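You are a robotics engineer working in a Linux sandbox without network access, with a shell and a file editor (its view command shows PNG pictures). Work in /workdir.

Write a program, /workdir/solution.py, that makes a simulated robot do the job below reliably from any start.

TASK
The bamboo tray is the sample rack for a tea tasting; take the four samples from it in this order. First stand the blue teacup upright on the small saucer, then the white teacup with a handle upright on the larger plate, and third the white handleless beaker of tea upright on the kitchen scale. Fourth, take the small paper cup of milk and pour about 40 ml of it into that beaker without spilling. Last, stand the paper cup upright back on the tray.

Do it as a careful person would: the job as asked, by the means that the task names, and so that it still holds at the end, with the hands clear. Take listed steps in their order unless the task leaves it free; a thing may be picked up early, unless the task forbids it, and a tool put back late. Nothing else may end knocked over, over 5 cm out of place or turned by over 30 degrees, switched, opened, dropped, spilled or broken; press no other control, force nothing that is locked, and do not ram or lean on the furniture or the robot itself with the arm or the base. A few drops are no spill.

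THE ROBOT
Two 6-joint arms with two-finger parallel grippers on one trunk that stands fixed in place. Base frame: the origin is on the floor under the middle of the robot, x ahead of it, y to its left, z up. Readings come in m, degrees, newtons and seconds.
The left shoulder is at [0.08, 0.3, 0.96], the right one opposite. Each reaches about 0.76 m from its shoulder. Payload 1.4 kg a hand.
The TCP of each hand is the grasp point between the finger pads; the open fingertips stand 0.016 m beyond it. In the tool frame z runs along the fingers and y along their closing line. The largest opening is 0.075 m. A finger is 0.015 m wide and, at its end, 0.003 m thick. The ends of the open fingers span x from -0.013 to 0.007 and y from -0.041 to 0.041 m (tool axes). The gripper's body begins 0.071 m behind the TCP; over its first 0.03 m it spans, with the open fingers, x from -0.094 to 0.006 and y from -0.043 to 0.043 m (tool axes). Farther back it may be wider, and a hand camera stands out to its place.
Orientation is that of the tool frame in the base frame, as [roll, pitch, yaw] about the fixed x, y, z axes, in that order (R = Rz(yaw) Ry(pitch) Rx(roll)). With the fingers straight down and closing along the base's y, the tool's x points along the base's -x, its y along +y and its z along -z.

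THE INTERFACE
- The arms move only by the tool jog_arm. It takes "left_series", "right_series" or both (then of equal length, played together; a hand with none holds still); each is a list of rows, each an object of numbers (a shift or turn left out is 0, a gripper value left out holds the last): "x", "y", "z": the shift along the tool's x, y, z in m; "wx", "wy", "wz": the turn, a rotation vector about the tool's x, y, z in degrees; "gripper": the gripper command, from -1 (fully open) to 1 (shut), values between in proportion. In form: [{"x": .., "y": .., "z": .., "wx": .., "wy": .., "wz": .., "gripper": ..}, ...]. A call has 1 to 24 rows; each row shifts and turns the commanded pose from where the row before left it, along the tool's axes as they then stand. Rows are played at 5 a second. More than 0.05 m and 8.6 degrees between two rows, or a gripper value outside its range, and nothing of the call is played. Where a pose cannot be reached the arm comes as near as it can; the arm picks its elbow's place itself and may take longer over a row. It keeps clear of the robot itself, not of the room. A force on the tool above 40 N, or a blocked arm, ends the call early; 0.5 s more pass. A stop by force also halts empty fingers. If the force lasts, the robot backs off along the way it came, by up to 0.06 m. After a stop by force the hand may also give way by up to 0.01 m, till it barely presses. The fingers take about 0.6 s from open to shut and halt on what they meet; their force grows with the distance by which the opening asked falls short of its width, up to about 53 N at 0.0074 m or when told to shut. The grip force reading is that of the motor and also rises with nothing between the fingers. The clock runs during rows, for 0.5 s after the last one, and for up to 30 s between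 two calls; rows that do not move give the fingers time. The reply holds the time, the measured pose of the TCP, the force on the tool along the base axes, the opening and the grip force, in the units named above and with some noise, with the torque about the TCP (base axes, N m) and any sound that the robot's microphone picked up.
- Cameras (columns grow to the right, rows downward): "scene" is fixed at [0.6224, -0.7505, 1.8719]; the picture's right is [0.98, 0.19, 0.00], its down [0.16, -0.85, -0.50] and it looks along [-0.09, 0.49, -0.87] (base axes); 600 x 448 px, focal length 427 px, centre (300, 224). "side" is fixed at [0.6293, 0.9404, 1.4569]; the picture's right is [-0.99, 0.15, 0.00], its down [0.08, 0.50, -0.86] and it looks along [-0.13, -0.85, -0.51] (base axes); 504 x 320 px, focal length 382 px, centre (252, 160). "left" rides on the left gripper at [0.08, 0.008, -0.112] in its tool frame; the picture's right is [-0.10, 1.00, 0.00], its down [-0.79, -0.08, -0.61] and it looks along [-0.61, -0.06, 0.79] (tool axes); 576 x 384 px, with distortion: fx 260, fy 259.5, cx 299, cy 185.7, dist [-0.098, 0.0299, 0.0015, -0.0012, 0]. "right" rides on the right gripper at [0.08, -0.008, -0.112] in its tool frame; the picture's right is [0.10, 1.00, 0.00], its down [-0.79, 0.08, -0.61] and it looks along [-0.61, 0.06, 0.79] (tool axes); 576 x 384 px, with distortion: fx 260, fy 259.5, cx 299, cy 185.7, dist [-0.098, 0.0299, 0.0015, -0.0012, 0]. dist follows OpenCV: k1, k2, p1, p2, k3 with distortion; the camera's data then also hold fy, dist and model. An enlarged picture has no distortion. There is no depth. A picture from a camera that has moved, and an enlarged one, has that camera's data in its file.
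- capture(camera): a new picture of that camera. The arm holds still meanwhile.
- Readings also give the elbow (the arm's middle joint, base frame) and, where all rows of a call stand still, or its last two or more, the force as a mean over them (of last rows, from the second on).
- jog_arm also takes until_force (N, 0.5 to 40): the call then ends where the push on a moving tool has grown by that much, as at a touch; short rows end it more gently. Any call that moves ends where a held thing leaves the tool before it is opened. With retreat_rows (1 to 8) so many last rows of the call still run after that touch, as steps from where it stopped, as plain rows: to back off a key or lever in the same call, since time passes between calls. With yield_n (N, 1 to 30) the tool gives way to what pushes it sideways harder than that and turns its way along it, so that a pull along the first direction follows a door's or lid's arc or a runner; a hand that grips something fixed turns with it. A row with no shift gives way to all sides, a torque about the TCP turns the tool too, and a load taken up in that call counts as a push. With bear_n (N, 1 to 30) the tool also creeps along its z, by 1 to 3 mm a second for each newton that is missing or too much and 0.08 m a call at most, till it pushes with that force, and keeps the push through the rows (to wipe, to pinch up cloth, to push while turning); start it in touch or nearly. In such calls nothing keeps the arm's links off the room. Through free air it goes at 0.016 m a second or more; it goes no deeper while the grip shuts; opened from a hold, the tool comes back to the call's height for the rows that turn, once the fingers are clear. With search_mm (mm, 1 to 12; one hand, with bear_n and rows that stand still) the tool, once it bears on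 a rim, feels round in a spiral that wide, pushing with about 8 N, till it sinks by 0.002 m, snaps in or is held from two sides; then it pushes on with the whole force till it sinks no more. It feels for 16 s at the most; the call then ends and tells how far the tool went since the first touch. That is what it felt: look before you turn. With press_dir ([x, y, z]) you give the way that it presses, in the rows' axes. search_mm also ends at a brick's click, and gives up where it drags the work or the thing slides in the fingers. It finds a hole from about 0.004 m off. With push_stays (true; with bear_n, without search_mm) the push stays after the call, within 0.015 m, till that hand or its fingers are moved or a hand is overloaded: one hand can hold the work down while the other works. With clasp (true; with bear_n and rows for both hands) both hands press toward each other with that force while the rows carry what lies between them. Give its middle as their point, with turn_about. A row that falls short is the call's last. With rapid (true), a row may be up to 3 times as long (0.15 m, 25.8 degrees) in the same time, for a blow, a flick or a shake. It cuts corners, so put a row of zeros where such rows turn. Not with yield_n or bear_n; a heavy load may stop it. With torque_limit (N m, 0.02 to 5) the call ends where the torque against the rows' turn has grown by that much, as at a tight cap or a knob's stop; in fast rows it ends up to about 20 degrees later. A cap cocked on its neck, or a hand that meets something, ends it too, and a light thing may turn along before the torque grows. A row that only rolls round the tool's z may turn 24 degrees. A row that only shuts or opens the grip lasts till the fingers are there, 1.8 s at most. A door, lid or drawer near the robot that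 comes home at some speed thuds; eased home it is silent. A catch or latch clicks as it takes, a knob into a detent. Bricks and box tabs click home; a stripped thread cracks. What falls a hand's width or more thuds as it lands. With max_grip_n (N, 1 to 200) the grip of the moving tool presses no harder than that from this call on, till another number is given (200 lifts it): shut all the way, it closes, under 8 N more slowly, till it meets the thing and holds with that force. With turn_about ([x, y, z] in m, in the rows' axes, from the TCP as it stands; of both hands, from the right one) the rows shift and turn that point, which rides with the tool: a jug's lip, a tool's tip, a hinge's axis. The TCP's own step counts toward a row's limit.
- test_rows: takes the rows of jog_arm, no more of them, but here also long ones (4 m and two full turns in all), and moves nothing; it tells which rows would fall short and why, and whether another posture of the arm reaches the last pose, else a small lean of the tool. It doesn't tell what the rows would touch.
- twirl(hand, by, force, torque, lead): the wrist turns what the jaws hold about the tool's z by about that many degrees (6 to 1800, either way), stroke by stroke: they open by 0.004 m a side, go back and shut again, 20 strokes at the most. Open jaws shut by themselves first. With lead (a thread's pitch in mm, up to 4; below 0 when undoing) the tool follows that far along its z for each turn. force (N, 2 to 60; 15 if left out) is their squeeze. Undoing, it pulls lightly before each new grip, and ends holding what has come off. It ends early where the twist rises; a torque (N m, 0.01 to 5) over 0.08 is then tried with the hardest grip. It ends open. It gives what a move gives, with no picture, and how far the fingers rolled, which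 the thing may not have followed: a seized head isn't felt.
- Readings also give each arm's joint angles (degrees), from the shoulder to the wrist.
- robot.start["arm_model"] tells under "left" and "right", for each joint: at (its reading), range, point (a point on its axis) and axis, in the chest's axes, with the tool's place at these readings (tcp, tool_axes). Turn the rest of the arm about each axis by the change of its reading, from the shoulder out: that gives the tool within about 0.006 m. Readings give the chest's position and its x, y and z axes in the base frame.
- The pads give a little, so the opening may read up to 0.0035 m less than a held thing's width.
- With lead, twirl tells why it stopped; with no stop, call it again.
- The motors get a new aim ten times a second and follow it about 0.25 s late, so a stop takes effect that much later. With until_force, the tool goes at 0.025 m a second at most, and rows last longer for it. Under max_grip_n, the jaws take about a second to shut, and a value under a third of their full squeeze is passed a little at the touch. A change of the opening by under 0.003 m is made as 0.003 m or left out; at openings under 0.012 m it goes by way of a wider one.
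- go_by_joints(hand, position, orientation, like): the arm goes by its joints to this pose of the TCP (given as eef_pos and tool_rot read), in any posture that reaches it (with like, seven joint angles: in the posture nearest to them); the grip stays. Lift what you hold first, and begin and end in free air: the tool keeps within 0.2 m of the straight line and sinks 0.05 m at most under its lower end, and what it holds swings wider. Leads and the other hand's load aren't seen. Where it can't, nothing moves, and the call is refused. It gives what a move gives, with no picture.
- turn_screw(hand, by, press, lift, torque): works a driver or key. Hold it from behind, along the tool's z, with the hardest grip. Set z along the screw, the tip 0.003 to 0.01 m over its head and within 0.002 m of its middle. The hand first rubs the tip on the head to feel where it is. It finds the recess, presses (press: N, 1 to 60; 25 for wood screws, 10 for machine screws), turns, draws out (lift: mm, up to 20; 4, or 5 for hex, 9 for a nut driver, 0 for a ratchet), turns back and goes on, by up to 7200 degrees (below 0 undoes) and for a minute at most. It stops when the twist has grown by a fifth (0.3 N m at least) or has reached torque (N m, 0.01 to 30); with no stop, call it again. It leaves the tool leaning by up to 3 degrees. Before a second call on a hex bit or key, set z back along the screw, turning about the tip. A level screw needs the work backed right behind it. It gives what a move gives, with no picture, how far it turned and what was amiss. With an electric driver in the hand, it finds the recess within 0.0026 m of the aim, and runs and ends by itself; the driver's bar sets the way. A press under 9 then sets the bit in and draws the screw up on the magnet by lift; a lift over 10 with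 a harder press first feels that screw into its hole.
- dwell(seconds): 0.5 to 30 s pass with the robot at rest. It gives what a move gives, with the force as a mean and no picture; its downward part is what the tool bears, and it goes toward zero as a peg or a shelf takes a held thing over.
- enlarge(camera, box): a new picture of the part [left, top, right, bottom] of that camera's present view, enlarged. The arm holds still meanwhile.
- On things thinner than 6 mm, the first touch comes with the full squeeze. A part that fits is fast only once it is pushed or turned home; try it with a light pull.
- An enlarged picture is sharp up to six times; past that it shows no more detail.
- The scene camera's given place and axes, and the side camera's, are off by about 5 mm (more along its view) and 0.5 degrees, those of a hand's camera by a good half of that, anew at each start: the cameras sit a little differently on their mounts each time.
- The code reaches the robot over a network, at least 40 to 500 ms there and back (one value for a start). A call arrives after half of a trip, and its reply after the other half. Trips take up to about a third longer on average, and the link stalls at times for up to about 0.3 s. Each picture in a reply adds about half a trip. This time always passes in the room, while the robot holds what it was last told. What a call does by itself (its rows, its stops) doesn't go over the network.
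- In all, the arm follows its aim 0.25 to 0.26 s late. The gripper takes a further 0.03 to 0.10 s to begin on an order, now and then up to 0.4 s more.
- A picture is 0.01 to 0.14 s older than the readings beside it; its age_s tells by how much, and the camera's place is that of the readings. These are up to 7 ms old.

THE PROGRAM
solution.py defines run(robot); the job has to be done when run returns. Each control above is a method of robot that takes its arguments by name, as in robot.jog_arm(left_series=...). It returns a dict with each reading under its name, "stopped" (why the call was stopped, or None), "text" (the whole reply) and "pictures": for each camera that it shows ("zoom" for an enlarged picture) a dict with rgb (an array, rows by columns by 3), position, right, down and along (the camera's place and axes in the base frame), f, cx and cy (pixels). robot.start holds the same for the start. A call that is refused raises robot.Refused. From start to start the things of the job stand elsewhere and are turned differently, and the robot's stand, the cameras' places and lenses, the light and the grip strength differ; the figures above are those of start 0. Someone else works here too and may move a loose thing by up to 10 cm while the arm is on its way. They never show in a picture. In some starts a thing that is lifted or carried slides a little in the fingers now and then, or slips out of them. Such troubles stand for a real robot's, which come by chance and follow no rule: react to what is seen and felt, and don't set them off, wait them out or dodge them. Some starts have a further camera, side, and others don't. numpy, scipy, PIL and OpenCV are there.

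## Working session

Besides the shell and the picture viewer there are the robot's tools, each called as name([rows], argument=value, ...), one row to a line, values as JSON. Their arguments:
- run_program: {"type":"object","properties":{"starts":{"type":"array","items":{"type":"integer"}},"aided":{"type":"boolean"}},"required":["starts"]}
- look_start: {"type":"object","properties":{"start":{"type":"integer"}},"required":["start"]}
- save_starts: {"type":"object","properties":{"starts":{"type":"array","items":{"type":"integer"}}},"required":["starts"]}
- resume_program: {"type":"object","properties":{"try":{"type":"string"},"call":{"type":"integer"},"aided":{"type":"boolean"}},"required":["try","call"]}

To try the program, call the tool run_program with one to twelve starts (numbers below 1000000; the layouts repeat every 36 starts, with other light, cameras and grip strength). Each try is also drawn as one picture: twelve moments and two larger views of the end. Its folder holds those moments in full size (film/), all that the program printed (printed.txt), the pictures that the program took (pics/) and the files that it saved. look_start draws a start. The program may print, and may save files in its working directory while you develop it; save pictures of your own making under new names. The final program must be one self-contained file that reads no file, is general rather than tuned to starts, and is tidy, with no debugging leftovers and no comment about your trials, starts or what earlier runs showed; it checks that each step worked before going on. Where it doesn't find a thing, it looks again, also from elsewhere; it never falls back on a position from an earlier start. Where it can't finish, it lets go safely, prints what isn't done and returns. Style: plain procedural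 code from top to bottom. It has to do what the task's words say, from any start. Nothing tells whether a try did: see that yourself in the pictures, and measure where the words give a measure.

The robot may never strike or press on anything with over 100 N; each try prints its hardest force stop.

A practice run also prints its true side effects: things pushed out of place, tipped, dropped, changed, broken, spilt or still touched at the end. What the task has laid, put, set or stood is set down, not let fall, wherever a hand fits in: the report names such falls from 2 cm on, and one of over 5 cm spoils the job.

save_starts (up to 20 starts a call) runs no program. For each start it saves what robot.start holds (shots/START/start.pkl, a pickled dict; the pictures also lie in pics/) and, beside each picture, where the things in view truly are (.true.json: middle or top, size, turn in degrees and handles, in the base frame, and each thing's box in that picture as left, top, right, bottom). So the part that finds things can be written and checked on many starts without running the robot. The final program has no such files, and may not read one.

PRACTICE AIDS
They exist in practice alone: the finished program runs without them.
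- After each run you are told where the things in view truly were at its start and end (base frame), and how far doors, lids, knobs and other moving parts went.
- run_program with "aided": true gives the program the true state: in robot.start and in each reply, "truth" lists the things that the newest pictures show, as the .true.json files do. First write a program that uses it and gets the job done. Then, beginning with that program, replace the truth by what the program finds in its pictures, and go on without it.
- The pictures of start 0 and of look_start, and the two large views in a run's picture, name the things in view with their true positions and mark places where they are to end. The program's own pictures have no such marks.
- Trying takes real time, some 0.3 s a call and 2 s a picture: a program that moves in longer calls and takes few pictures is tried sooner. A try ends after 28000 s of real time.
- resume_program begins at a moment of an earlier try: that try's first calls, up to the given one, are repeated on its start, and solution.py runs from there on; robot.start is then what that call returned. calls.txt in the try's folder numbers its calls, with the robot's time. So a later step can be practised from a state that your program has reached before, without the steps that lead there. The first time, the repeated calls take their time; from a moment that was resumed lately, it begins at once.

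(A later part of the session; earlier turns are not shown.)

```bash
cd /workdir; cat p2b_display.py p3_plan.py
```

```text
# ---------------------------------------------------------------- the scale's display

# The display's digits, at one character to the millimetre.
FONT = (
    '  .+###+       +##.     .+###+.    .+###+.       .###   +#######+    +###+.  .#########.  .+###+.    .+###+   ',
    '  #######    .####.    .#######.  +#######.      ####   +#######+   +######. .#########. .#######.  .######+  ',
    ' +##. .##.  +##+##.    ###. .###  ###. .##+     +####   +##        .##+ .##+  ......+##  ###   ###  ###. .##+ ',
    ' ##+   +##  ++..##.    +#+   +## .++.   ##+    .##+##   +#+        +##   ...       .##.  ##+   +## .##+   +## ',
    ' ##+   +##  .  .##.          +##        ##+    +#..##   +#+ ...    ##+             +#+   ###   +## .##.   +## ',
    '.##+   .##.    .##.         .##+     ..+##.   .#+ .##   ###+###+  .##.+##+.       .##.   .##+.+##. .##+   +##.',
    '.##+   .##.    .##.        .###     .###+     ##. .##   ########+ .########+      ##+     .#####.   ###. .###.',
    '.##+   .##.    .##.       +###.      ####+.  +#+  .##   +++.  +##..###. .###     +##.    .##+++##.  .########.',
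    ' ##+   .##.    .##.      +##+.         .##+ .#+   .##         .##..##+   .##.    ##+     ##+   +##.  .###+.##.',
    ' ##+   +##     .##.     +##+            +##.+##########       .##+ ##+   .##.   .##.    .##+   .##.       +## ',
    ' +##   +##     .##.    .##+      +##.   +##.+##########.++.   .##. +##   .##.   +##.    .##+   .##. ...   +## ',
    ' .##+..##+     .##.    ###...... .###...###       .##.  ###...###  .##+ .###    ###      ###   +##. +##. +##+ ',
    '  +######   +########+.#########. +#######+       .##.  .#######.   +######.    ##+      .###+###+  .######+  ',
    '   +###+    +++#++#+#+.++++++++#.  .+###+.        .##.   .+###+.     .###+.     +++       .+###+.    .+###+   ',
)


def read_display(pic, scale):
    """The three digits on the display in an enlarged picture, as a number; None unless all of them are clear."""
    ink = np.pad([[' .+#'.index(mark) for mark in row] for row in FONT], ((2, 2), (0, 0))).astype(np.float32)
    glyphs = np.hsplit(cv2.resize(-ink, None, fx=2, fy=2), 10)
    green, fits = cv2.GaussianBlur(pic['rgb'][..., 1].astype(np.float32), (0, 0), 1), []
    for turn in (-7, -3.5, 0, 3.5, 7):
        T = scale @ frame(DISPLAY.mean(0), spin_about('z', turn))
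        middle, right, down = project(pic, apply(T, np.array([[0, 0, 0], [.0005, 0, 0], [0, -.0005, 0]])))
        A = np.column_stack([right - middle, down - middle])
        flat = cv2.warpAffine(green, np.column_stack([A, middle - A @ [220, 180]]), (440, 360),
                              flags=cv2.WARP_INVERSE_MAP | cv2.INTER_LINEAR)
        scores = np.array([cv2.dilate(cv2.matchTemplate(flat, glyph, cv2.TM_CCOEFF_NORMED), np.ones((3, 5)))
                           for glyph in glyphs])
        places = np.array([scores[..., :-44], scores[..., 22:-22], scores[..., 44:]]).reshape(3, 10, -1)
        fits.append(places[..., places.max(1).sum(0).argmax()])
    fit = max(fits, key=lambda fit: fit.max(1).sum())
    second, best = np.sort(fit, axis=1)[:, -2:].T
    return int(fit.argmax(1) @ [100, 10, 1]) if best.min() > .8 and (best - second).min() > .03 else None

# ---------------------------------------------------------------- planning

# The hand as spheres (x, y, z, radius) in the tool's frame: fingers, body and wrist, the camera on its rod.
FINGER = np.array([[.002, .022, .010, .007], [-.002, .024, -.005, .011], [-.008, .026, -.025, .016],
                   [-.012, .028, -.050, .020], [-.045, .028, -.055, .020], [-.075, .025, -.075, .025],
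                   [-.015, .025, -.085, .025]])
HAND = np.vstack([FINGER, FINGER * [1, -1, 1, 1],
                  [[-.044, 0, -.100, .045], [-.044, 0, -.166, .040], [-.044, 0, -.240, .040],
                   [.020, 0, -.124, .008], [.050, 0, -.124, .008], [.087, 0, -.124, .019]]])
# For each cup: how far the fingertips may reach into it, how far its weight pulls the arm down, and by how many
# degrees it sags in the pinch.
DIP = {'blue teacup': .022, 'white teacup': .022, 'beaker': .028, 'paper cup': .027}
SAG = {'blue teacup': .030, 'white teacup': .030, 'beaker': .036, 'paper cup': .014}
HANG = {'blue teacup': 7, 'white teacup': 7, 'beaker': 2.5, 'paper cup': 6}
CARRY_HEIGHT = COUNTER + .028
CARRY_GAP, HAND_GAP = .009, .028
POURING_REACH = .6


def outward(arm, points):
    return unit((points - arm['base']) * [1, 1, 0])


def radius_of(arm, points):
    return np.linalg.norm((points - arm['base'])[..., :2], axis=-1)


def nominal_trim(name):
    """What has to be added to a command to bear a cup: a shift and a turn, along the arm, to its left and up."""
    return SAG.get(name, 0) * np.array([[.15, 0, 1], [0, -2.6, 0]])


def aim(arm, tools, trim):
    """The commands that bring the soft arm to these poses; the trim swings with the arm and grows with its reach."""
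    swing = spin_about('z', heading_of(origin(tools) - arm['base']))
    shift = swing @ trim[0] * (radius_of(arm, origin(tools))[..., None] / .6) ** 2
    return frame(origin(tools) - arm['shift'] + shift, spin(swing @ trim[1]) @ axes(tools) @ arm['lean'].T)


def joint_room(arm, tools):
    """How far the arm is from its nearest limit at these poses; a degree counts as a millimetre."""
    wrist = origin(tools) + axes(tools) @ [-.044, 0, -.1663]
    out = outward(arm, wrist)
    along, left = tools[..., :3, 2], np.cross(UP, out)
    sideways = (along * left).sum(-1)
    hand = np.arctan2(along[..., 2], (along * out).sum(-1))
    u = radius_of(arm, wrist) - .02 - .074 * np.cos(hand)
    v = wrist[..., 2] - arm['base'][2] - .074 * np.sin(hand)
    span = np.hypot(u, v)
    upper = np.arctan2(v, u) + np.arccos(np.clip((.264 ** 2 + span ** 2 - .2523 ** 2) / (.528 * span), -1, 1))
    fore = np.arctan2(v - .264 * np.sin(upper), u - .264 * np.cos(upper))
    roll = np.arccos(np.clip((tools[..., :3, 0] * unit(np.cross(left, along))).sum(-1), -1, 1))
    angles = np.degrees([np.pi / 2 - upper, upper - fore + .24, fore - hand - .24, np.arcsin(sideways), roll])
    limits = np.reshape([80, 170, 85, 85, 115], (5,) + (1,) * span.ndim)
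    return np.minimum(.513 - span, (limits - np.abs(angles)).min(0) / 1000)


def solids(name):
    """A thing as upright rounded boxes: x, y, half length, half width, rounding and height in its own frame."""
    if name == 'tray':
        a, b, _, h = SLAB[name]
        rims = [(s * (a - .008), 0, 0, b - .008, .008, h) for s in (-1, 1)]
        rims += [(0, s * (b - .008), a - .008, 0, .008, h) for s in (-1, 1)]
        return rims + [(0, 0, a, b, 0, SEAT[name][0])]
    if name == 'scale':
        a, b, _, h = SLAB[name]
        tare_button = (.055, -.087, 0, 0, .012, h + .016)
        return [(0, 0, a, b, 0, h + .001), tare_button]
    return [(0, 0, 0, 0, *PROFILE[name][-1])] + [(.055, 0, 0, 0, .014, .057)] * ('teacup' in name)


def distances(things, points):
    """For each solid of the things: how far these points are beside it, and how far above it."""
    for name, T in things.items():
        local = np.moveaxis((points - origin(T)) @ axes(T), -1, 0)
        for x, y, a, b, r, h in solids(name):
            beside = np.hypot(np.maximum(np.abs(local[0] - x) - a, 0), np.maximum(np.abs(local[1] - y) - b, 0)) - r
            yield np.maximum(beside, 0), local[2] - h


def clearance(things, centres, radii=0):
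    """The least gap between spheres and the things."""
    gap = np.ones(centres.shape[:-1])
    for beside, above in distances(things, centres):
        gap = np.minimum(gap, np.hypot(beside, np.maximum(above, 0)))
    return (gap - radii).min(-1)


def crowding(gap):
    return np.where(gap > .002, 3 * np.maximum(1 - gap / .025, 0) ** 2, np.inf)


def risk(arm, things, tools, load=None):
    """0 for poses well within reach and clear of everything, growing towards the limits, infinite past them."""
    room = joint_room(arm, aim(arm, tools, arm['trim'] if load == arm['load'] else nominal_trim(load)))
    centres = apply(tools, HAND[:, :3])
    above = np.maximum(centres[..., 2] - COUNTER, FRONT_EDGE - centres[..., 0]) - HAND[:, 3]
    gap = np.minimum(clearance(things, centres, HAND[:, 3]), above.min(-1))
    return np.where(room > 0, np.maximum(1 - room / .025, 0) ** 2 + crowding(gap), np.inf)


def carrying_risk(arm, things, tools):
    """The same with the held cup, which has to keep off the other cups and should stay low and over the counter."""
    cups = tools @ arm['hold']
    cost = crowding(clearance(without(things, *FLATS), apply(cups, cup_points(arm['load']))))
    nearest = min(T[0, 3] for T in things.values())
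    cost += 10 * (cups[..., 2, 3] - COUNTER) + 30 * np.maximum(nearest - .01 - cups[..., 0, 3], 0)
    return cost + risk(arm, things, tools, arm['load'])


def headroom(arm, things, tools):
    """How far these poses could sink before the hand or its cup came down on the counter or on a thing close by."""
    centres, radii = apply(tools, HAND[:, :3]), 1.3 * HAND[:, 3]
    if arm['load']:
        points = apply(tools @ arm['hold'], cup_points(arm['load']))
        centres, radii = np.concatenate([centres, points], -2), np.pad(radii, (0, points.shape[-2]))
    height = centres[..., 2] - COUNTER
    for beside, above in distances(things, centres):
        height = np.minimum(height, above + np.maximum(beside - radii - .02, 0))
    return (height - radii).min(-1)


def skimming(arm, things, tools):
    """These poses at the height where the held cup just clears the things."""
    return shifted(tools, (arm['gap'] - headroom(arm, things, tools))[..., None] * UP)


def pinch(name, side, pitch):
    """The tool's pose on a cup's left (1) or right (-1) rim, in a frame at the cup's foot with x ahead."""
    (r, h), t = PROFILE[name][-1], np.radians(pitch)
    depth = min(.65 * r * np.tan(t) - .007 / np.cos(t), DIP[name] - .016 * np.sin(t) - .007 * np.cos(t))
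    return frame([0, side * (r - .003), h - depth], tool_axes(0, pitch))


def pinch_of(hold):
    """The same for a cup that hangs in the fingers."""
    tool = np.linalg.inv(hold)
    return frame(R=spin_about('z', -heading_of(tool[:3, 2]))) @ tool


def over_rim(tools):
    return shifted(tools, .045 * UP - .02 * unit(tools[..., :3, 2] * [1, 1, 0]))


def plan_pick(arm, things, name, hand):
    """The cost and the tool's pose of the best heading for this pinch."""
    cup, others = things[name], without(things, name)
    turn = np.arange(-45, 46, 5.)
    tools = frame(origin(cup), spin_about('z', heading_of(origin(cup) - arm['base']) + turn)) @ hand
    cost = risk(arm, others, tools) + risk(arm, things, over_rim(tools)) / 2 + (turn / 40) ** 2
    cost += risk(arm, others, shifted(tools, .025 * UP), name)
    if 'teacup' in name:
        handle = apply(cup, HANDLE[:3])
        gap = np.linalg.norm(apply(tools, HAND[:, :3])[:, :, None] - handle, axis=-1) - HAND[:, 3, None]
        cost += 10 * np.maximum(1 - gap.min((1, 2)) / .035, 0) ** 2
    return cost.min(), tools[cost.argmin()]


def seat_of(things, goal):
    """Where a cup's foot belongs on a goal; on the scale that is the middle of the part beyond the display."""
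    return origin(things[goal]) + axes(things[goal]) @ [0, .022 * (goal == 'scale'), SEAT[goal][0]]


def plan_put(arm, things, name, hand, seat, leeway):
    """The cost and the tool's pose of the best way to stand the cup on a seat, or up to leeway short of it."""
    others = without(things, name)
    turn, short, lean = grid(np.arange(-48, 49, 8.), np.linspace(0, leeway, 4), [-3., 0., 3.])
    R = spin_about('z', heading_of(seat - arm['base']) + turn) @ spin_about('y', lean)
    feet = seat - short[:, None] * outward(arm, seat)
    tools = frame(feet, R) @ hand
    raised = shifted(tools, .022 * UP)
    cost = risk(arm, others, tools) + risk(arm, others, raised, name)
    cost += risk(arm, others, over_rim(tools)) / 2
    cost += (turn / 50) ** 2 + .7 * (short / leeway) ** 2 + (lean / 4) ** 2
    if name == 'beaker':
        cost += 60 * np.maximum(radius_of(arm, feet) - POURING_REACH, 0)
    return cost.min(), tools[cost.argmin()]


def pouring(beaker, hand, heading, tilt):
    """The tool's pose with the paper cup tipped away from the fingers; its lip comes over the beaker as it tips."""
    (r, h), (beaker_r, beaker_h) = PROFILE['paper cup'][-1], PROFILE['beaker'][-1]
    side, wall = np.sign(hand[1, 3]), np.radians(np.minimum(tilt, 80) + 6.5)
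    height = np.interp(tilt, [55, 75], [.042, .028])
    beside = np.maximum(.014, beaker_r - (height * np.sin(wall) - .018) / np.cos(wall))
    lip = frame(np.stack([0 * beside, side * beside, beaker_h + height], -1), spin_about('x', side * tilt))
    return frame(origin(beaker), spin_about('z', heading)) @ lip @ shifted(hand, [0, side * r, -h])


def hides_display(arm, things, tools, hand):
    """Whether the hand, the paper cup or the beaker hides the scale's display from every fixed camera at these poses."""
    cup = apply(np.linalg.inv(hand), np.outer([.02, .05, .08], UP))
    spheres = np.vstack([HAND, np.column_stack([cup, [.03, .035, .04]]), [-.044, 0, -.3, .05]])
    display, hidden = apply(things['scale'], DISPLAY).mean(0), True
    for sight in unit(arm['cameras'] - display):
        gap = np.linalg.norm(np.cross(apply(tools, spheres[:, :3]) - display, sight), axis=-1) - spheres[:, 3]
        behind_beaker = clearance({'beaker': things['beaker']}, display + np.outer(np.arange(0, .2, .01), sight)) < .008
        hidden = hidden & (behind_beaker | (gap.min(-1) < .015))
    return hidden


def plan_pour(arm, things, hand):
    """The cost and the heading of the best way to pour."""
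    turn = np.arange(-48, 49, 6.)
    headings = heading_of(origin(things['beaker']) - arm['base']) + turn
    tools = pouring(things['beaker'], hand, headings[:, None], np.arange(0, 91, 15.))
    cost = 6 * risk(arm, without(things, 'paper cup'), tools, 'paper cup').max(1) + (turn / 50) ** 2
    cost += 2 * hides_display(arm, things, tools[:, 3:6], hand).mean(1)
    return cost.min(), headings[cost.argmin()]


def plan_lookouts(arm, things):
    """A few poses, the best first, from which the hand's camera sees the scale's display beside the held cup."""
    display = apply(things['scale'], DISPLAY).mean(0)
    turn, rise, aside, above = grid(np.arange(-100, 101, 10.), [0, .03, .06, .09], [.25, .55], [.17, .32])
    tools = frame((CARRY_HEIGHT + rise)[:, None] * UP, spin_about('z', turn)) @ pinch_of(arm['hold'])
    eyes = origin(tools) + axes(tools) @ HAND[-1, :3]
    sights = np.column_stack([-above, -np.sign(arm['hold'][1, 3]) * aside, 1 + 0 * above])
    sights = unit(np.einsum('nij,nj->ni', axes(tools), sights))
    distance = (display[2] - eyes[:, 2]) / np.minimum(sights[:, 2], -.05)
    tools = shifted(tools, (display - distance[:, None] * sights - eyes) * [1, 1, 0])
    lines = display - np.linspace(.02, .2, 19)[:, None] * sights[:, None]
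    cost = carrying_risk(arm, things, tools) - distance / sights[:, 2]
    cost += 10 * np.maximum(1 - clearance({'beaker': things['beaker']}, lines) / .025, 0) ** 2
    lookouts = []
    while len(lookouts) < 3 and np.isfinite(cost.min()):
        lookouts.append(tools[cost.argmin()])
        cost[apart(tools, lookouts[-1]) < .06] = np.inf
    return lookouts


def plan_pinch(arm, things, name, goal, pour):
    """The cost and the tool's pose of the best pinch that also serves for what follows."""
    plans = []
    for side, pitch in zip(*grid([1, -1], np.arange(20, 47, 2))):
        hand = pinch(name, side, pitch)
        cost, tool = plan_pick(arm, things, name, hand)
        if np.isfinite(cost):
            cost += plan_put(arm, things, name, hand, seat_of(things, goal), .7 * SEAT[goal][1])[0]
            cost += plan_pour(arm, things, hand)[0] if pour else 0
        plans.append((cost + ((46 - pitch) / 16) ** 2 + (3 * (side > 0) if pour else .3 * (side < 0)), tool))
    return min(plans, key=lambda plan: plan[0])


def glide(arm, A, B, parts):
    """Poses at these parts of the way from A to B, swinging about the arm's base."""
    swing = heading_of(origin(B) - arm['base']) - heading_of(origin(A) - arm['base'])
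    swung = frame(arm['base'], spin_about('z', np.append(parts, -1) * swing)) @ frame(-arm['base'])
    B = swung[-1] @ B
    parts = np.reshape(parts, (-1, 1))
    R = axes(A) @ spin(parts * turn_of(axes(A).T @ axes(B)))
    return swung[:-1] @ frame(origin(A) + parts * (origin(B) - origin(A)), R)


def plan_route(arm, things, A, B):
    """The cost and the poses of the best arc from A to B, between the cups if that can be done and else over them."""
    parts = np.linspace(0, 1, 121)
    direct, plans = glide(arm, A, B, parts), []
    taller = {name: shifted(T, .015 * (name in CUPS) * UP) for name, T in things.items()}
    if not arm['load']:
        heights = origin(direct)[:, 2]
        direct = shifted(direct, np.outer((heights.max() - heights) * np.minimum(2 * np.sin(np.pi * parts), 1), UP))
    for bulge, skew in [(0, 1), *zip(*grid([.06, .03, -.03, -.06, -.12], [.6, 1, 1.8]))]:
        line = shifted(direct, bulge * np.sin(np.pi * parts ** skew)[:, None] * outward(arm, origin(direct)))
        steps = np.linalg.norm(np.diff(origin(line), axis=0, prepend=[origin(A)]) * [1, 1, not arm['load']], axis=1)
        way = np.cumsum(np.hypot(steps, angle_between(A, B) / 200 / len(parts)))
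        line = line[np.abs(way - np.linspace(0, way[-1], int(way[-1] / .022) + 2)[:, None]).argmin(1)]
        for below in (without(things, *CUPS) if arm['load'] else {}, taller):
            if arm['load']:
                route = skimming(arm, below, line)
                risks = carrying_risk(arm, things, route)
            else:
                route = shifted(line, np.maximum(HAND_GAP - headroom(arm, below, line), 0)[:, None] * UP)
                risks = risk(arm, things, route)
            risks += 30 * np.maximum(route[:, 0, 3] - max(A[0, 3], B[0, 3]), 0)
            length = np.linalg.norm(np.diff(origin(np.array([A, *route, B])), axis=0), axis=1).sum()
            plans.append((length + 6 * way[-1] * risks.mean() + risks.max() / 2, route))
    return min(plans, key=lambda plan: plan[0])
```

```bash
cd /workdir; cat p4_arm.py
```

```text
# ---------------------------------------------------------------- moving

def read_pose(arm):
    reading, side = arm['reading'], arm['side']
    return frame(reading[side + '_eef_pos'],
                 Rotation.from_euler('xyz', reading[side + '_tool_rot'], degrees=True).as_matrix())


def pose(arm):
    """Where the hand truly is: its reading, put right by what its camera has seen."""
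    T = read_pose(arm)
    return frame(origin(T) + arm['shift'], axes(T) @ arm['lean'])


def width(arm):
    return arm['reading'][arm['side'] + '_width']


def new_arm(robot, side):
    arm = {'side': side, 'base': np.array([.06, .3 if side == 'left' else -.3, .96]), 'reading': robot.start,
           'shift': np.array([.002, 0, -.005]), 'lean': spin_about('y', 2.), 'mount': np.zeros(3),
           'trim': nominal_trim(None), 'load': None, 'hold': None, 'gap': CARRY_GAP, 'doubts': {},
           'cameras': np.array([robot.start['pictures'][camera]['position'] for camera in fixed_cameras(robot)])}
    arm['command'] = read_pose(arm)
    return arm


def retrim(arm, shift, turn=(0, 0, 0)):
    here = origin(read_pose(arm))
    swing = spin_about('z', heading_of(here - arm['base']))
    arm['trim'] = arm['trim'] + np.array([shift / (radius_of(arm, here) / .6) ** 2, turn]) @ swing


def play(robot, arm, commands):
    """Run the arm through these commanded poses; anything that ends the move early is raised."""
    rows = []
    for step in np.linalg.inv([arm['command'], *commands[:-1]]) @ commands:
        values = np.append(origin(step), np.degrees(turn_of(axes(step))))
        rows.append(dict(zip(('x', 'y', 'z', 'wx', 'wy', 'wz'), values.tolist())))
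    reply = arm['reading'] = robot.jog_arm(**{arm['side'] + '_series': rows})
    arm['command'] = commands[-1]
    if reply['stopped'] or 'out of reach' in reply['text']:
        arm['command'] = aim(arm, pose(arm), arm['trim'] * (arm['load'] is not None and width(arm) > .002))
        raise RuntimeError(f"the {arm['side']} arm stopped short: {reply['stopped'] or 'out of reach'}")


def move(robot, arm, T, speed=.06, within=None):
    """Glide to a pose; with within, trim the command until the hand rests that close to it."""
    for tries in range(6):
        A, B = arm['command'], aim(arm, T, arm['trim'])
        rows = max(5 * np.linalg.norm(origin(B) - origin(A)) / speed, angle_between(A, B) / min(60 * speed, 4.5))
        count = min(int(rows) + 1, 24)
        play(robot, arm, glide(arm, A, B, (1 - np.cos(np.pi * np.arange(1, count + 1) / count)) / 2))
        miss = origin(T) - origin(pose(arm))
        if within is None or np.linalg.norm(miss / within) < 1 or tries == 5:
            return
        if np.linalg.norm(miss) > .05:
            raise RuntimeError(f"the {arm['side']} arm is held back")
        retrim(arm, .9 * miss, .5 * turn_of(axes(T) @ axes(pose(arm)).T))


def travel(robot, arm, things, T):
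    """Take the empty hand to a pose by a way that is clear of the things."""
    cost, route = plan_route(arm, things, pose(arm), T)
    if np.isinf(cost):
        raise RuntimeError(f"the {arm['side']} arm has no clear way")
    move(robot, arm, route[0], .1)
    for first in range(1, len(route), 24):
        play(robot, arm, aim(arm, route[first:first + 24], arm['trim']))
    move(robot, arm, T, .1)


def grip(robot, arm, opening, force=200):
    rows = [{'gripper': 1 - 2 * opening / .075}, {}, {}]
    arm['reading'] = robot.jog_arm(**{arm['side'] + '_series': rows}, max_grip_n=force)


def drawn_in(arm, heading, height, pitch):
    return frame(arm['base'] + spin_about('z', heading) @ [.27, 0, height], tool_axes(heading, pitch))


def park(robot, arm, things):
    """Draw the hand in and swing it aside, out of the cameras' view of the counter."""
    arm['trim'] = nominal_trim(None)
    travel(robot, arm, things, drawn_in(arm, 30 * np.sign(arm['base'][1]), .14, 35))


# ---------------------------------------------------------------- looking

def arm_bodies(arm):
    """An arm and what it holds, as convex clouds of points."""
    tool, ball = pose(arm), np.vstack([circle(8), .6 * circle(8) + .8 * UP, .6 * circle(8) - .8 * UP])
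    centres = apply(tool, HAND[:, :3])
    bodies = [centre + 1.2 * radius * ball for centre, radius in zip(centres, HAND[:, 3])]
    chain = np.array([arm['base'], arm['reading'][arm['side'] + '_elbow'], centres[16]])
    bodies += [np.vstack([a + .068 * ball, b + .068 * ball]) for a, b in zip(chain, chain[1:])]
    return bodies + (cup_bodies({arm['load']: tool @ arm['hold']}) if arm['load'] else [])


def finger_bodies(arm):
    finger = np.array([[.007, 0, .016], [.007, .003, .016], [-.008, 0, .016], [-.06, 0, -.05], [.007, 0, -.07],
                       [.007, .026, -.07], [.007, .014, -.022]]) + [0, width(arm) / 2, 0]
    return [apply(pose(arm), finger * [1, side, 1]) for side in (-1, 1)]


def as_true(arm, pic):
    """A hand camera's picture with the place and the axes that the camera truly has."""
    read, true = read_pose(arm), pose(arm)
    turned = {axis: axes(true) @ axes(read).T @ pic[axis] for axis in ('right', 'down', 'along')}
    return dict(pic, **turned, position=origin(true) + axes(true) @ (eye_of(pic, read) + arm['mount']))


def hand_picture(robot, arm):
    pic = as_true(arm, robot.capture(camera=arm['side'])['pictures'][arm['side']])
    return masked(prepared(pic), finger_bodies(arm))


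def fixed_cameras(robot):
    return [camera for camera in ('scene', 'side') if camera in robot.start['pictures']]


def fixed_picture(robot, arms, camera):
    pic = prepared(robot.capture(camera=camera)['pictures'][camera])
    return masked(pic, [body for arm in arms for body in arm_bodies(arm)])


def enlarged(robot, pic, camera, point, size):
    """A new picture of what lies within size of a point in a camera's view."""
    h, w = pic['rgb'].shape[:2]
    half = np.array([w / h, 1]) * np.clip(size * pic['f'] / np.linalg.norm(point - pic['position']), h / 12, h / 2)
    middle = np.clip(project(pic, point), half, [w, h] - half)
    return robot.enlarge(camera=camera, box=[*(middle - half).tolist(), *(middle + half).tolist()])['pictures']['zoom']


def calibrate_mount(robot, arm):
    """Find where the hand's camera sits, from the open fingertips seen against the wall."""
    pic, tool = hand_picture(robot, arm), pose(arm)
    tips = np.array([[.007, -.039, .016], [.007, .039, .016]])
    found = []
    for x, y in project(pic, apply(tool, tips)).round().astype(int):
        window = pic['rgb'][y - 16:y + 24, x - 18:x + 18].max(2).astype(np.float32)
        window = cv2.GaussianBlur(cv2.resize(window, None, fx=4, fy=4, interpolation=cv2.INTER_CUBIC), (0, 0), 2)
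        dark = window < .4 * np.percentile(window, 5) + .6 * np.percentile(window, 60)
        labels = cv2.connectedComponents(dark.astype(np.uint8))[1]
        rows, columns = np.nonzero(labels == np.bincount(labels[-1], dark[-1]).argmax())
        found.append([x - 18.375 + columns[rows < rows.min() + 8].mean() / 4, y - 16.5 + rows.min() / 4])
    across = [np.eye(3) - np.outer(ray, ray) for ray in rays(pic, found) @ axes(tool)]
    error = np.linalg.solve(sum(across), across[0] @ tips[0] + across[1] @ tips[1]) - eye_of(pic, tool)
    if np.linalg.norm(error) < .012:
        arm['mount'] = arm['mount'] + error


def wake(robot, arm):
    """Raise a hand from where it starts, calibrate its camera and park it."""
    move(robot, arm, shifted(pose(arm), max(.99 - pose(arm)[2, 3], 0) * UP), .12)
    grip(robot, arm, .075)
    move(robot, arm, drawn_in(arm, 0, .2, 18), .12)
    calibrate_mount(robot, arm)
    grip(robot, arm, .04)
    park(robot, arm, {})


def survey(robot, arms, things, needed):
    """Update all things from the scene camera; look from elsewhere for the needed ones, and give those not found."""
    lost = THINGS
    for camera in ['scene'] + fixed_cameras(robot):
        pic = fixed_picture(robot, arms, camera)
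        lost = recognise(pic, things, lost) if camera == 'scene' else recognise(pic, dict(things), lost, False)
        lost = [name for name in lost if name in needed]
        if not lost:
            return lost
    for arm, heading in [(arm, heading) for heading in (-10, 25) for arm in arms]:
        move(robot, arm, drawn_in(arm, heading * np.sign(arm['base'][1]), .22, 55), .12)
        lost = recognise(hand_picture(robot, arm), things, lost)
        park(robot, arm, things)
        if not lost:
            break
    return lost


def in_place(pic, things, name):
    """Whether the scene camera shows a thing where it was: True, False, or None if that place is hidden."""
    before, pic = things[name], pic if name in CUPS else masked(pic, cup_bodies(things))
    merit, T = locate(pic, things, name, before)
    if merit:
        return bool(apart(T, before) < .012)
    pixels = drawn(pic, before, *outline(name, eye_of(pic, before)))[0]
    return False if pic['clear'][cells(pic, pixels)].mean() > .6 else None


def sight(pic, name, T, pivot, slack, tilts):
    """The pose of a thing near T in a hand camera's picture, or None; a rim's two edges are easily mistaken."""
    spread, fits = np.array([slack, slack, slack, *np.radians(tilts), 0]), []
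    for rise in slack * np.array([0, -1, 1, -2, 2]):
        guess, score = search(pic, name, shifted(T, rise * UP), pivot, spread * [1, 1, .33, 1, 1, 1])
        guess, agreement, seen = refine(pic, name, guess, pivot, np.minimum(spread, [.005] * 3 + [.03] * 3))
        change = np.linalg.inv(pivot) @ guess @ np.linalg.inv(T) @ pivot
        oddness = ((np.append(origin(change), turn_of(axes(change)))[:5] / spread[:5]) ** 2).sum()
        fits.append(((agreement + score / 2 - .01 * oddness) * (agreement > .6 and seen > .3), guess))
    merit, T = max(fits, key=lambda fit: fit[0])
    return T if merit > .7 else None


def spot(robot, arm, things, name, slack, tilt=.5):
    """The pose in which the hand's camera sees a standing thing near its place, or None."""
    pic = hand_picture(robot, arm)
    if arm['load']:
        pic = masked(pic, cup_bodies({arm['load']: pose(arm) @ arm['hold']}))
    return sight(pic, name, things[name], shifted(things[name], .03 * UP), slack, (tilt, tilt))


def align(robot, arm, things, name, slack, tilt=.5):
    """Put the arm's idea of its own pose right by how its camera sees a standing thing."""
    T, tool = spot(robot, arm, things, name, slack, tilt), pose(arm)
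    if T is None:
        return False
    level = spin(np.cross(T[:3, 2], UP))
    arm['lean'] = arm['lean'] @ axes(tool).T @ level @ axes(tool)
    arm['shift'] = arm['shift'] + origin(things[name]) - origin(tool) - level @ (origin(T) - origin(tool))
    return True


def make_sure(robot, arms, arm, things, name):
    """Check on arrival that a thing hasn't been moved; a doubt that a survey has proved wrong isn't raised again."""
    there = in_place(fixed_picture(robot, arms, 'scene'), things, name)
    if there is None:
        there = spot(robot, arm, things, name, .012, 2) is not None
    if not there and not (name in arm['doubts'] and apart(arm['doubts'][name], things[name]) < .008):
        arm['doubts'][name], arm['gap'] = things[name], HAND_GAP
        raise RuntimeError(f'the {name} may have been moved')


def check_hold(robot, arm):
    """See how the cup hangs in the fingers now; it swings aside more readily than fore and aft."""
    if width(arm) < .002:
        raise RuntimeError(f"the {arm['load']} is not in the fingers")
    pic, tool = hand_picture(robot, arm), pose(arm)
    pivot = tool @ frame(R=axes(pinch_of(arm['hold'])).T)
    for slack, tilts in ((.0015, (2.5, 1.5)), (.005, (10, 8))):
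        T = sight(pic, arm['load'], tool @ arm['hold'], pivot, slack, tilts)
        if T is not None:
            arm['hold'] = np.linalg.inv(tool) @ T
            return
```

```bash
cd /workdir; cat p5_job.py dbg.py; cat ed.py lib.py
```

```text
# ---------------------------------------------------------------- picking and placing

def pick(robot, arms, things, name, goal, pour):
    """Pinch a cup's rim with the arm that suits best, and lift it."""
    if 'teacup' in name and not lies_on(things, goal, origin(things[name])):
        zoom = enlarged(robot, robot.start['pictures']['scene'], 'scene', origin(things[name]) + .03 * UP, .09)
        things[name] = turned_to_handle(prepared(zoom), things, name)
    cost, tool, arm = min(((*plan_pinch(arm, things, name, goal, pour), arm) for arm in arms), key=lambda plan: plan[0])
    if np.isinf(cost):
        raise RuntimeError(f'there is no way to take the {name} to the {goal}')
    grip(robot, arm, .04)
    travel(robot, arm, things, over_rim(tool))
    make_sure(robot, arms, arm, things, name)
    if not align(robot, arm, things, name, .012, .7 if name == 'paper cup' else 2):
        raise RuntimeError(f'the {name} is not in front of the hand')
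    cost, tool = plan_pinch(arm, things, name, goal, pour)
    travel(robot, arm, things, over_rim(tool))
    move(robot, arm, shifted(tool, .025 * UP), .05, .003)
    if not align(robot, arm, things, name, .004):
        raise RuntimeError(f'the {name} is not under the fingers')
    move(robot, arm, tool, .04, .002)
    grip(robot, arm, 0, 25 if name == 'paper cup' else 200)
    arm['load'], arm['home'] = name, things.pop(name)
    hand = pinch_of(np.linalg.inv(pose(arm)) @ arm['home'])
    roll = axes(pose(arm)) @ axes(hand).T @ spin_about('x', -np.sign(hand[1, 3]) * HANG[name])
    rolled = frame(origin(pose(arm)), roll @ axes(hand))
    arm['hold'], arm['trim'], arm['gap'] = np.linalg.inv(rolled) @ arm['home'], .7 * nominal_trim(name), CARRY_GAP
    move(robot, arm, shifted(rolled, CARRY_GAP * UP), .03, [.006, .006, .003])
    check_hold(robot, arm)
    return arm


def carry(robot, arms, arm, things, T):
    """Take the held cup to where this pose has it, upright and so low that it would come to no harm if it slipped."""
    here = pose(arm)
    upright = frame(origin(here), spin(np.cross((here @ arm['hold'])[:3, 2], UP)) @ axes(here))
    cost, route = plan_route(arm, things, upright, T)
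    if np.isinf(cost):
        raise RuntimeError(f"the {arm['load']} has no clear way")
    *feet, last = np.array([*route, T]) @ np.linalg.inv(pinch_of(arm['hold']))
    planned_gap = arm['gap']
    for step, foot in enumerate(feet):
        opening = width(arm)
        move(robot, arm, shifted(foot, (arm['gap'] - planned_gap) * UP) @ pinch_of(arm['hold']), .035, [.01, .01, .003])
        if step % 4 == 0 or abs(width(arm) - opening) > .0005:
            check_hold(robot, arm)
        if step % 2 == 1 and arm['gap'] == CARRY_GAP:
            pic = fixed_picture(robot, arms, 'scene')
            near = [name for name in FLATS if name in things and clearance({name: things[name]}, origin(foot)[None]) < .2]
            if False in [in_place(pic, things, name) for name in near]:
                arm['gap'] = HAND_GAP
    move(robot, arm, last @ pinch_of(arm['hold']), .04, .004)


def let_go(robot, arm, things):
    """Open the fingers on a standing cup and draw them out upwards."""
    grip(robot, arm, .036)
    cup = pose(arm) @ arm['hold']
    things[arm['load']] = frame(origin(cup), spin_about('z', heading_of(cup[:3, 0])))
    arm['load'], arm['trim'] = None, nominal_trim(None)
    move(robot, arm, over_rim(pose(arm)), .05)


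def lower(robot, arm, tool):
    """Lower the held cup towards this pose of the tool until what lies under it bears it."""
    move(robot, arm, shifted(tool, .008 * UP), .04, .003)
    arm['trim'] = nominal_trim(None)
    move(robot, arm, tool, .025)
    for _ in range(12):
        before = origin(pose(arm))
        step = np.append(.6 * (origin(tool) - before)[:2].clip(-.003, .003), -.005)
        play(robot, arm, shifted(arm['command'], step)[None])
        here, press = origin(pose(arm)), read_pose(arm)[2, 3] - arm['command'][2, 3]
        if before[2] - here[2] < .001 and press > (.008 if here[2] < tool[2, 3] + .006 else .018):
            play(robot, arm, shifted(arm['command'], (press - .003) * UP)[None])
            return
        if here[2] < tool[2, 3] - .02:
            break
    raise RuntimeError(f"nothing bears the {arm['load']}")


def over_seat(robot, arms, arm, things, seat, leeway):
    """Carry the held cup to just above a seat; gives the pose in which it is to stand there."""
    cost, tool = plan_put(arm, things, arm['load'], pinch_of(arm['hold']), seat, leeway)
    if np.isinf(cost):
        raise RuntimeError(f"the {arm['load']}'s place is out of reach")
    foot = tool @ np.linalg.inv(pinch_of(arm['hold']))
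    carry(robot, arms, arm, things, skimming(arm, without(things, *CUPS), tool))
    return foot


def set_down(robot, arm, things, foot):
    """Stand the held cup in this pose, however it has slid in the fingers."""
    check_hold(robot, arm)
    lower(robot, arm, foot @ pinch_of(arm['hold']))
    let_go(robot, arm, things)


def put(robot, arms, arm, things, goal):
    """Stand the held cup on its goal; the small saucer needs a close look."""
    foot = over_seat(robot, arms, arm, things, seat_of(things, goal), .7 * SEAT[goal][1])
    make_sure(robot, arms, arm, things, goal)
    if goal == 'saucer':
        align(robot, arm, things, goal, .01)
    set_down(robot, arm, things, foot)


def put_back(robot, arms, arm, things):
    """Stand the held cup where it was taken from; a place on the tray goes along with the tray."""
    if lies_on(things, 'tray', origin(arm['home'])):
        before = origin(things['tray'])
        recognise(fixed_picture(robot, arms, 'scene'), things, ['tray'])
        arm['home'] = shifted(arm['home'], origin(things['tray']) - before)
    set_down(robot, arm, things, over_seat(robot, arms, arm, things, origin(arm['home']), .005))


def clear_away(robot, arms, arm, things):
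    """Leave an arm empty and parked, whatever it was doing."""
    if arm['load'] and width(arm) > .002:
        put_back(robot, arms, arm, things)
    elif arm['load']:
        let_go(robot, arm, things)
    for _ in range(3):
        if clearance(things, apply(pose(arm), HAND[:, :3]), HAND[:, 3]) < .008:
            move(robot, arm, glide(arm, pose(arm), over_rim(pose(arm)), [.5])[0], .05)
    park(robot, arm, things)


# ---------------------------------------------------------------- pouring

MILK = 41  # grams in 40 ml
READY_TILT = 36.


def milk_kept(tilt):
    """Millilitres that the paper cup holds at this tilt."""
    height, across = grid(np.linspace(.0045, .096, 92), np.linspace(-1, 1, 81))
    radius = np.interp(height, [0, .0965], [.026, .037])
    wet = (height - .0965) * np.cos(np.radians(tilt)) < (radius * across - .037) * np.sin(np.radians(tilt))
    return (2 * radius ** 2 * np.sqrt(1 - across ** 2) * wet).sum() * .025 * 1e3


def next_tilt(tilt, amount):
    """The tilt at which the paper cup holds so many millilitres less than at this one."""
    tilts = np.arange(90, 29, -2)
    kept = [milk_kept(tilt) for tilt in tilts]
    return np.interp(np.interp(tilt, tilts[::-1], kept[::-1]) - amount, kept, tilts)


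def poured(milk):
    return milk['weights'][-1] - milk['weights'][0] if milk['weights'] else 0


def enough(milk):
    return poured(milk) >= MILK - 2


def glance(robot, arm, scale, camera):
    """What the display reads through this camera, or None."""
    display = apply(scale, DISPLAY).mean(0)
    if camera != arm['side']:
        return read_display(enlarged(robot, robot.start['pictures'][camera], camera, display, .09), scale)
    return read_display(as_true(arm, enlarged(robot, hand_picture(robot, arm), camera, display, .07)), scale)


def weigh(robot, arm, scale, milk, cameras):
    """Note the scale's reading once it is steady, from the first of these cameras that shows a likely one."""
    for camera in sorted(cameras, key=lambda camera: camera != milk['camera']):
        last = milk['weights'][-1] if milk['weights'] else None
        for _ in range(6):
            grams = glance(robot, arm, scale, camera)
            if grams is None or (last is not None and not -10 < grams - last < 60):
                break
            if grams == last:
                milk['weights'].append(grams)
                milk['camera'] = camera
                return True
            last = grams
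            robot.dwell(seconds=1)
    return False


def weigh_from_anywhere(robot, arms, arm, things, milk):
    """Read the scale; if the fixed cameras don't show its display, bring the hand's camera to it."""
    if weigh(robot, arm, things['scale'], milk, fixed_cameras(robot)):
        return
    for lookout in plan_lookouts(arm, things):
        carry(robot, arms, arm, things, lookout)
        if weigh(robot, arm, things['scale'], milk, fixed_cameras(robot) + [arm['side']]):
            return
    raise RuntimeError("the scale's display can't be read")


def beside_beaker(robot, arms, arm, things):
    """Carry the paper cup to the beaker; gives the heading for pouring."""
    cost, heading = plan_pour(arm, things, pinch_of(arm['hold']))
    if np.isinf(cost):
        raise RuntimeError('the beaker is out of reach for pouring')
    carry(robot, arms, arm, things, pouring(things['beaker'], pinch_of(arm['hold']), heading, 0.))
    return heading


def tip(robot, arm, beaker, heading, tilt, within=None):
    """Tip the paper cup about its lip, from the tilt that it has to this one."""
    start = tilt_of(pose(arm) @ arm['hold'])
    tilts = np.linspace(start, tilt, int(abs(tilt - start) / 18) + 2)
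    for tilt in tilts[1:]:
        move(robot, arm, pouring(beaker, pinch_of(arm['hold']), heading, tilt), .04, within if tilt == tilts[-1] else None)


def pour_milk(robot, arms, arm, things, milk):
    """Tip the paper cup by steps, each too small to pour all that is missing, until the scale shows enough."""
    tilt, first_hold = max(milk['tilt'] - 8, READY_TILT), arm['hold']
    for _ in range(20):
        weigh_from_anywhere(robot, arms, arm, things, milk)
        if enough(milk) or tilt >= 90:
            return
        if angle_between(first_hold, arm['hold']) > 14:
            raise RuntimeError('the paper cup has turned in the fingers and needs a new grip')
        heading = beside_beaker(robot, arms, arm, things)
        try:
            tip(robot, arm, things['beaker'], heading, READY_TILT, .003)
            check_hold(robot, arm)
            make_sure(robot, arms, arm, things, 'beaker')
            align(robot, arm, things, 'beaker', .006)
            tip(robot, arm, things['beaker'], heading, READY_TILT, .003)
            while not enough(milk) and tilt < 90:
                tilt = milk['tilt'] = next_tilt(tilt, .6 * (MILK - poured(milk)))
                tip(robot, arm, things['beaker'], heading, tilt)
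                robot.dwell(seconds=1.5)
                if not weigh(robot, arm, things['scale'], milk, fixed_cameras(robot)):
                    break
        finally:
            if width(arm) > .002:
                tip(robot, arm, things['beaker'], heading, 0.)


# ---------------------------------------------------------------- the job

JOB = (('blue teacup', 'saucer'), ('white teacup', 'plate'), ('beaker', 'scale'), ('paper cup', 'tray'))


def stands_on(things, name, goal):
    return (name in things and goal in things
            and apart(things[name], frame(seat_of(things, goal))) < SEAT[goal][1] + .006)


def run(robot):
    arms = [new_arm(robot, side) for side in ('left', 'right')]
    things, milk, undone = {}, {'weights': [], 'tilt': 0, 'camera': None}, JOB
    for turn in range(13):
        try:
            for arm in arms:
                if turn:
                    clear_away(robot, arms, arm, things)
                else:
                    wake(robot, arm)
            lost = survey(robot, arms, things, CUPS + tuple(goal for _, goal in undone))
            undone = [(name, goal) for name, goal in JOB
                      if not stands_on(things, name, goal) or (name == 'paper cup' and not enough(milk))]
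            if not undone or turn > 10:
                break
            name, goal = undone[0]
            if name in lost or goal in lost:
                raise RuntimeError('not to be seen: ' + ', '.join(lost))
            pour = name == 'paper cup' and not enough(milk)
            arm = pick(robot, arms, things, name, goal, pour)
            if pour:
                pour_milk(robot, arms, arm, things, milk)
            put(robot, arms, arm, things, goal)
        except (RuntimeError, robot.Refused) as trouble:
            print(f'Interrupted: {trouble}.')
    print(f'The scale gained {poured(milk)} g of milk.')
    for name, goal in undone:
        if not stands_on(things, name, goal):
            print(f'Not done: the {name} is not in its place on the {goal}.')
    if not enough(milk):
        print('Not done: the beaker has less than 40 ml of milk.')

# ================= debugging =================
import sys, time as _time, pickle as _pickle
np.set_printoptions(suppress=True, linewidth=200)
DBG={'n':0,'truth':{},'robot':None,'tag':''}
def _truth(reply):
    cups=[]
    for t in reply.get('truth',[]):
        if 'foot_top_z' not in t: continue
        c=np.array(t['centre'][:2]+[t['foot_top_z'][0]]); k=t['name']
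        if k=='teacup':
            a=np.radians(t['yaw']); c[:2]-=.013*np.array([np.cos(a),np.sin(a)]); cups.append((c,t['tilt'],t['yaw'])); continue
        k={'side plate':'plate','china beaker':'beaker','kitchen scale':'scale','small paper cup':'paper cup','bamboo tray':'tray'}.get(k,k)
        old=DBG['truth'].get(k)
        DBG['truth'][k]=(c,t['tilt'],t['yaw'],np.array(t['centre']))
        if old is not None and k in THINGS and k!=DBG.get('held') and np.linalg.norm(old[0]-c)>.008: _say('  TRUTH MOVED',k,_mm(c-old[0]))
    if len(cups)==2:
        for k,c in zip(('blue teacup','white teacup'),cups):
            old=DBG['truth'].get(k); DBG['truth'][k]=c
            if old is not None and k!=DBG.get('held') and np.linalg.norm(old[0]-c[0])>.008: _say('  TRUTH MOVED',k,_mm(c[0]-old[0]))
class _Robot:
    def __init__(s,r): s.r=r; s.start=r.start; s.Refused=r.Refused; s.n=0; s.t=0; _truth(r.start)
    def __getattr__(s,k):
        f=getattr(s.r,k)
        def g(**kw):
            s.n+=1; r=f(**kw); s.t=r.get('t',s.t); _truth(r)
            if r.get('stopped') or r.get('heard'): _say('  !!',k,str(r.get('stopped'))[:70],r.get('heard'))
            return r
        return g
def _log(*a):
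    with open('log.txt','a') as f: print(f"[{DBG['robot'].n} {DBG['robot'].t:.0f}s]",*a,file=f)
def _say(*a): _log(*a); print(f"[{DBG['robot'].n}]",*a)
def overlay(pic,items,tag=''):
    im=cv2.resize(pic['rgb'][:,:,::-1],None,fx=1.5,fy=1.5,interpolation=cv2.INTER_CUBIC)
    if 'clear' in pic:
        m=cv2.resize(pic['clear'].astype(np.uint8),im.shape[1::-1],interpolation=cv2.INTER_NEAREST)
        im[cv2.morphologyEx(m,cv2.MORPH_GRADIENT,np.ones((2,2),np.uint8))>0]=(0,200,0)
    for name,T in items:
        px,_=drawn(pic,T,*outline(name,eye_of(pic,T)))
        if 'teacup' in name: px=np.vstack([px,project(pic,apply(T,HANDLE))])
        for u in (px+.5)*1.5-.5:
            if abs(u).max()<5000: cv2.circle(im,tuple((u*16).astype(int)),18,(0,0,255),-1,cv2.LINE_AA,4)
    if 'dist' in pic: im=im[::-1,::-1].copy()
    DBG['n']+=1
    cv2.putText(im,f"{DBG['n']} {tag}",(5,25),0,.8,(0,255,255),2)
    cv2.imwrite(f"ov{DBG['n']:03d}.jpg",im)
def _mm(v): return (np.asarray(v)*1000).round().astype(int)
def _wrap(name,after=None,before=None):
    f=globals()[name]
    def g(*a,**k):
        if before: before(*a,**k)
        r=f(*a,**k)
        if after: after(r,*a,**k)
        return r
    globals()[name]=g
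def _refine(r,pic,name,*a): DBG['fit']=r; DBG.setdefault('fits',[]).append(r)
_wrap('refine',_refine)
def _sight(r,pic,name,T,*a):
    F,q,seen=max(DBG['fits'][-5:],key=lambda f:f[1]+9*(f[0] is r)); DBG['fits']=[]; overlay(pic,[(name,F)],f'{name} q{q:.2f} s{seen:.2f}')
    _log(f'  sight ov{DBG["n"]}',name,'d',_mm(origin(F)-origin(T)),'tilt',np.degrees(np.cross(UP,F[:3,2]))[:2].round(1),f'q{q:.2f} s{seen:.2f}','' if r is not None else 'REJECTED')
    if 1:
        _pickle.dump(({k:v for k,v in pic.items() if k!='features'},name,T,a,r,DBG['truth'].get(name)),open(f'sight{DBG["n"]:03d}.pkl','wb'))
    if r is None: print('rejected',name,DBG['n'])
_wrap('sight',_sight)
_wrap('align',lambda r,robot,arm,*a:_log('  shift',_mm(arm['shift']),'lean',np.degrees(turn_of(arm['lean'])).round(1)))
_wrap('calibrate_mount',lambda r,robot,arm:_log('mount',_mm(arm['mount'])))
def _rec(r,pic,things,names,*a):
    if r: print('lost',r,DBG['n']+1)
    overlay(pic,list(things.items()),'survey')
    _log(f'survey ov{DBG["n"]} lost',r,*[f"{k[:5]}{_mm(origin(T)-DBG['truth'][k][0])[:2]}" if k in DBG['truth'] else f"{k[:5]}{_mm(origin(T))[:2]}" for k,T in things.items()])
_wrap('recognise',_rec)
def _hand(r,pic,things,name): overlay(pic,[(name,r)],'handle'); _log(f'handle ov{DBG["n"]}',round(heading_of(r[:3,0])),DBG['truth'].get(name,[0,0,0])[2])
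_wrap('turned_to_handle',_hand)
def _inplace(r,pic,things,name):
    if r is not True:
        overlay(pic,[(name,DBG['fit'][0])],'in place'); (_say if r is False else _log)(f'  in_place ov{DBG["n"]}',name,r,'q%.2f s%.2f'%DBG['fit'][1:],_mm(origin(DBG['fit'][0])-origin(things[name])))
_wrap('in_place',_inplace)
def _move(r,robot,arm,T,*a):
    if arm['load'] and sys._getframe(2).f_code.co_name=='carry': _log('   step',_mm(origin(T@arm['hold'])),'miss',_mm(origin(pose(arm))-origin(T)),f'w{width(arm)*1000:.1f}')
_wrap('move',_move)
def _play(r,robot,arm,c):
    if arm['load']: DBG.setdefault('z',[]).append(int((pose(arm)@arm['hold'])[2,3]*1000))
_wrap('play',_play)
_wrap('carry',lambda *a:_log('  z',*DBG.pop('z',[])),lambda *a:DBG.pop('z',0))
def _state(arm):
    lag=origin(read_pose(arm))-origin(arm['command']); z=pose(arm)[:3,2]
    s=f"{arm['side'][0]} room {joint_room(arm,arm['command'])*1000:.0f} p{_mm(origin(pose(arm)))} pitch {np.degrees(np.arcsin(-z[2])):.0f} lag{_mm(lag)} r{np.degrees(turn_of(axes(read_pose(arm))@axes(arm['command']).T)).round(1)} w{width(arm)*1000:.1f}"
    if arm['load']:
        c=pose(arm)@arm['hold']; s+=f" cup{_mm(origin(c))} tilt {tilt_of(c):.1f}"
        if arm['load'] in DBG['truth']: t=DBG['truth'][arm['load']]; s+=f" true{_mm(t[0])} {t[1]}"
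    return s
_wrap('check_hold',lambda r,robot,arm:_log(' hold',_state(arm)))
_wrap('lower',lambda r,robot,arm,tool:_log(' lowered miss',_mm(origin(pose(arm))-origin(tool)),_state(arm)))
_wrap('grip',lambda r,robot,arm,o,*a:_log(' shut',_state(arm)) if o==0 else 0)
_wrap('pick',before=lambda robot,arms,things,name,*a:_log('PICK',name))
_wrap('grip',lambda r,robot,arm,o,*a:DBG.update(held=DBG.get('target')) if o==0 else 0)
_wrap('pick',before=lambda robot,arms,things,name,*a:DBG.update(target=name,held=None))
_wrap('glance',lambda r,robot,arm,scale,camera:_log('  glance',camera,r))
def _tip(r,robot,arm,beaker,heading,tilt,*a):
    c=pose(arm)@arm['hold']; a=c[:3,2]; d=unit(a*(a@UP)-UP) if tilt>5 else 0*a; lip=origin(c)+.0965*a+.039*d; s=''
    if 'paper cup' in DBG['truth']: s=f"true lip{_mm(lip+DBG['truth']['paper cup'][3]-origin(c)-.048*a-DBG['truth']['beaker'][0]-.0775*UP)} {DBG['truth']['paper cup'][1]}"
    _log(f' tip {tilt:.1f} is {tilt_of(c):.1f} w{width(arm)*1000:.1f} room {joint_room(arm,arm["command"])*1000:.0f} lip{_mm(lip-origin(beaker)-.0775*UP)}',s)
_wrap('tip',_tip)
_wrap('plan_lookouts',lambda r,*a:_log('LOOKOUTS',len(r)))
_wrap('put',before=lambda robot,arms,arm,things,goal:_log('PUT',goal))
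_wrap('put_back',before=lambda *a:_say('PUT BACK'))
_wrap('make_sure',lambda r,robot,arms,arm,things,name:name in FLATS and spot(robot,arm,things,name,.012,2))
_run=run
def run(robot):
    DBG['robot']=_Robot(robot); t0=_time.time()
    try: _run(DBG['robot'])
    finally:
        T=DBG['truth']; _say('END real',round(_time.time()-t0),*[f"{a[:5]}{_mm(T[a][0]-T[b][0])} t{T[a][1]}" for a,b in JOB if a in T and b in T])
class F:
    def __init__(s,f): s.f='/workdir/'+f; s.s=open(s.f).read()
    def r(s,a,b,n=1):
        assert s.s.count(a)>=1,('missing',a); assert n!=1 or s.s.count(a)==1,('many',a); s.s=s.s.replace(a,b); return s
    def cut(s,a,b,new):
        i=s.s.index(a); j=s.s.index(b,i) if b else len(s.s); s.s=s.s[:i]+new+s.s[j:]; return s
    def w(s): open(s.f,'w').write(s.s)
import sys,time,json,glob,os
os.environ['OPENBLAS_NUM_THREADS']='1'
for _f in ('p1_base.py','p2_vision.py','p2b_display.py','p3_plan.py','p4_arm.py','p5_job.py'): exec(open('/workdir/'+_f).read())
from tr import truth,load,ALL
from mont import mont
np.set_printoptions(suppress=True,linewidth=200,precision=3)
NM={'blue':'blue teacup','white':'white teacup','paper':'paper cup'}
def world(s):
    T=truth(s); return {NM.get(k,k):frame(v[0],spin_about('z',v[1])) for k,v in T.items() if k!='kettle'}
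def loadpic(f):
    j=json.load(open(f[:-4]+'.json')); j={k:(np.array(v) if isinstance(v,list) else v) for k,v in j.items()}; j['rgb']=cv2.imread(f)[:,:,::-1].copy(); return j
def mk(n): return {'side':n,'base':np.array([.06,.3 if n=='left' else -.3,.96]),'shift':np.array([.002,0,-.01]),'lean':spin([0,.06,0]),'trim':nominal_trim(None),'load':None,'hold':None,'gap':CARRY_GAP}
def desc(arm,T):
    z=T[:3,2]; return f"p{np.degrees(np.arcsin(-z[2])):.0f} h{heading_of(z)-heading_of(origin(T)-arm['base']):+.0f}"
```

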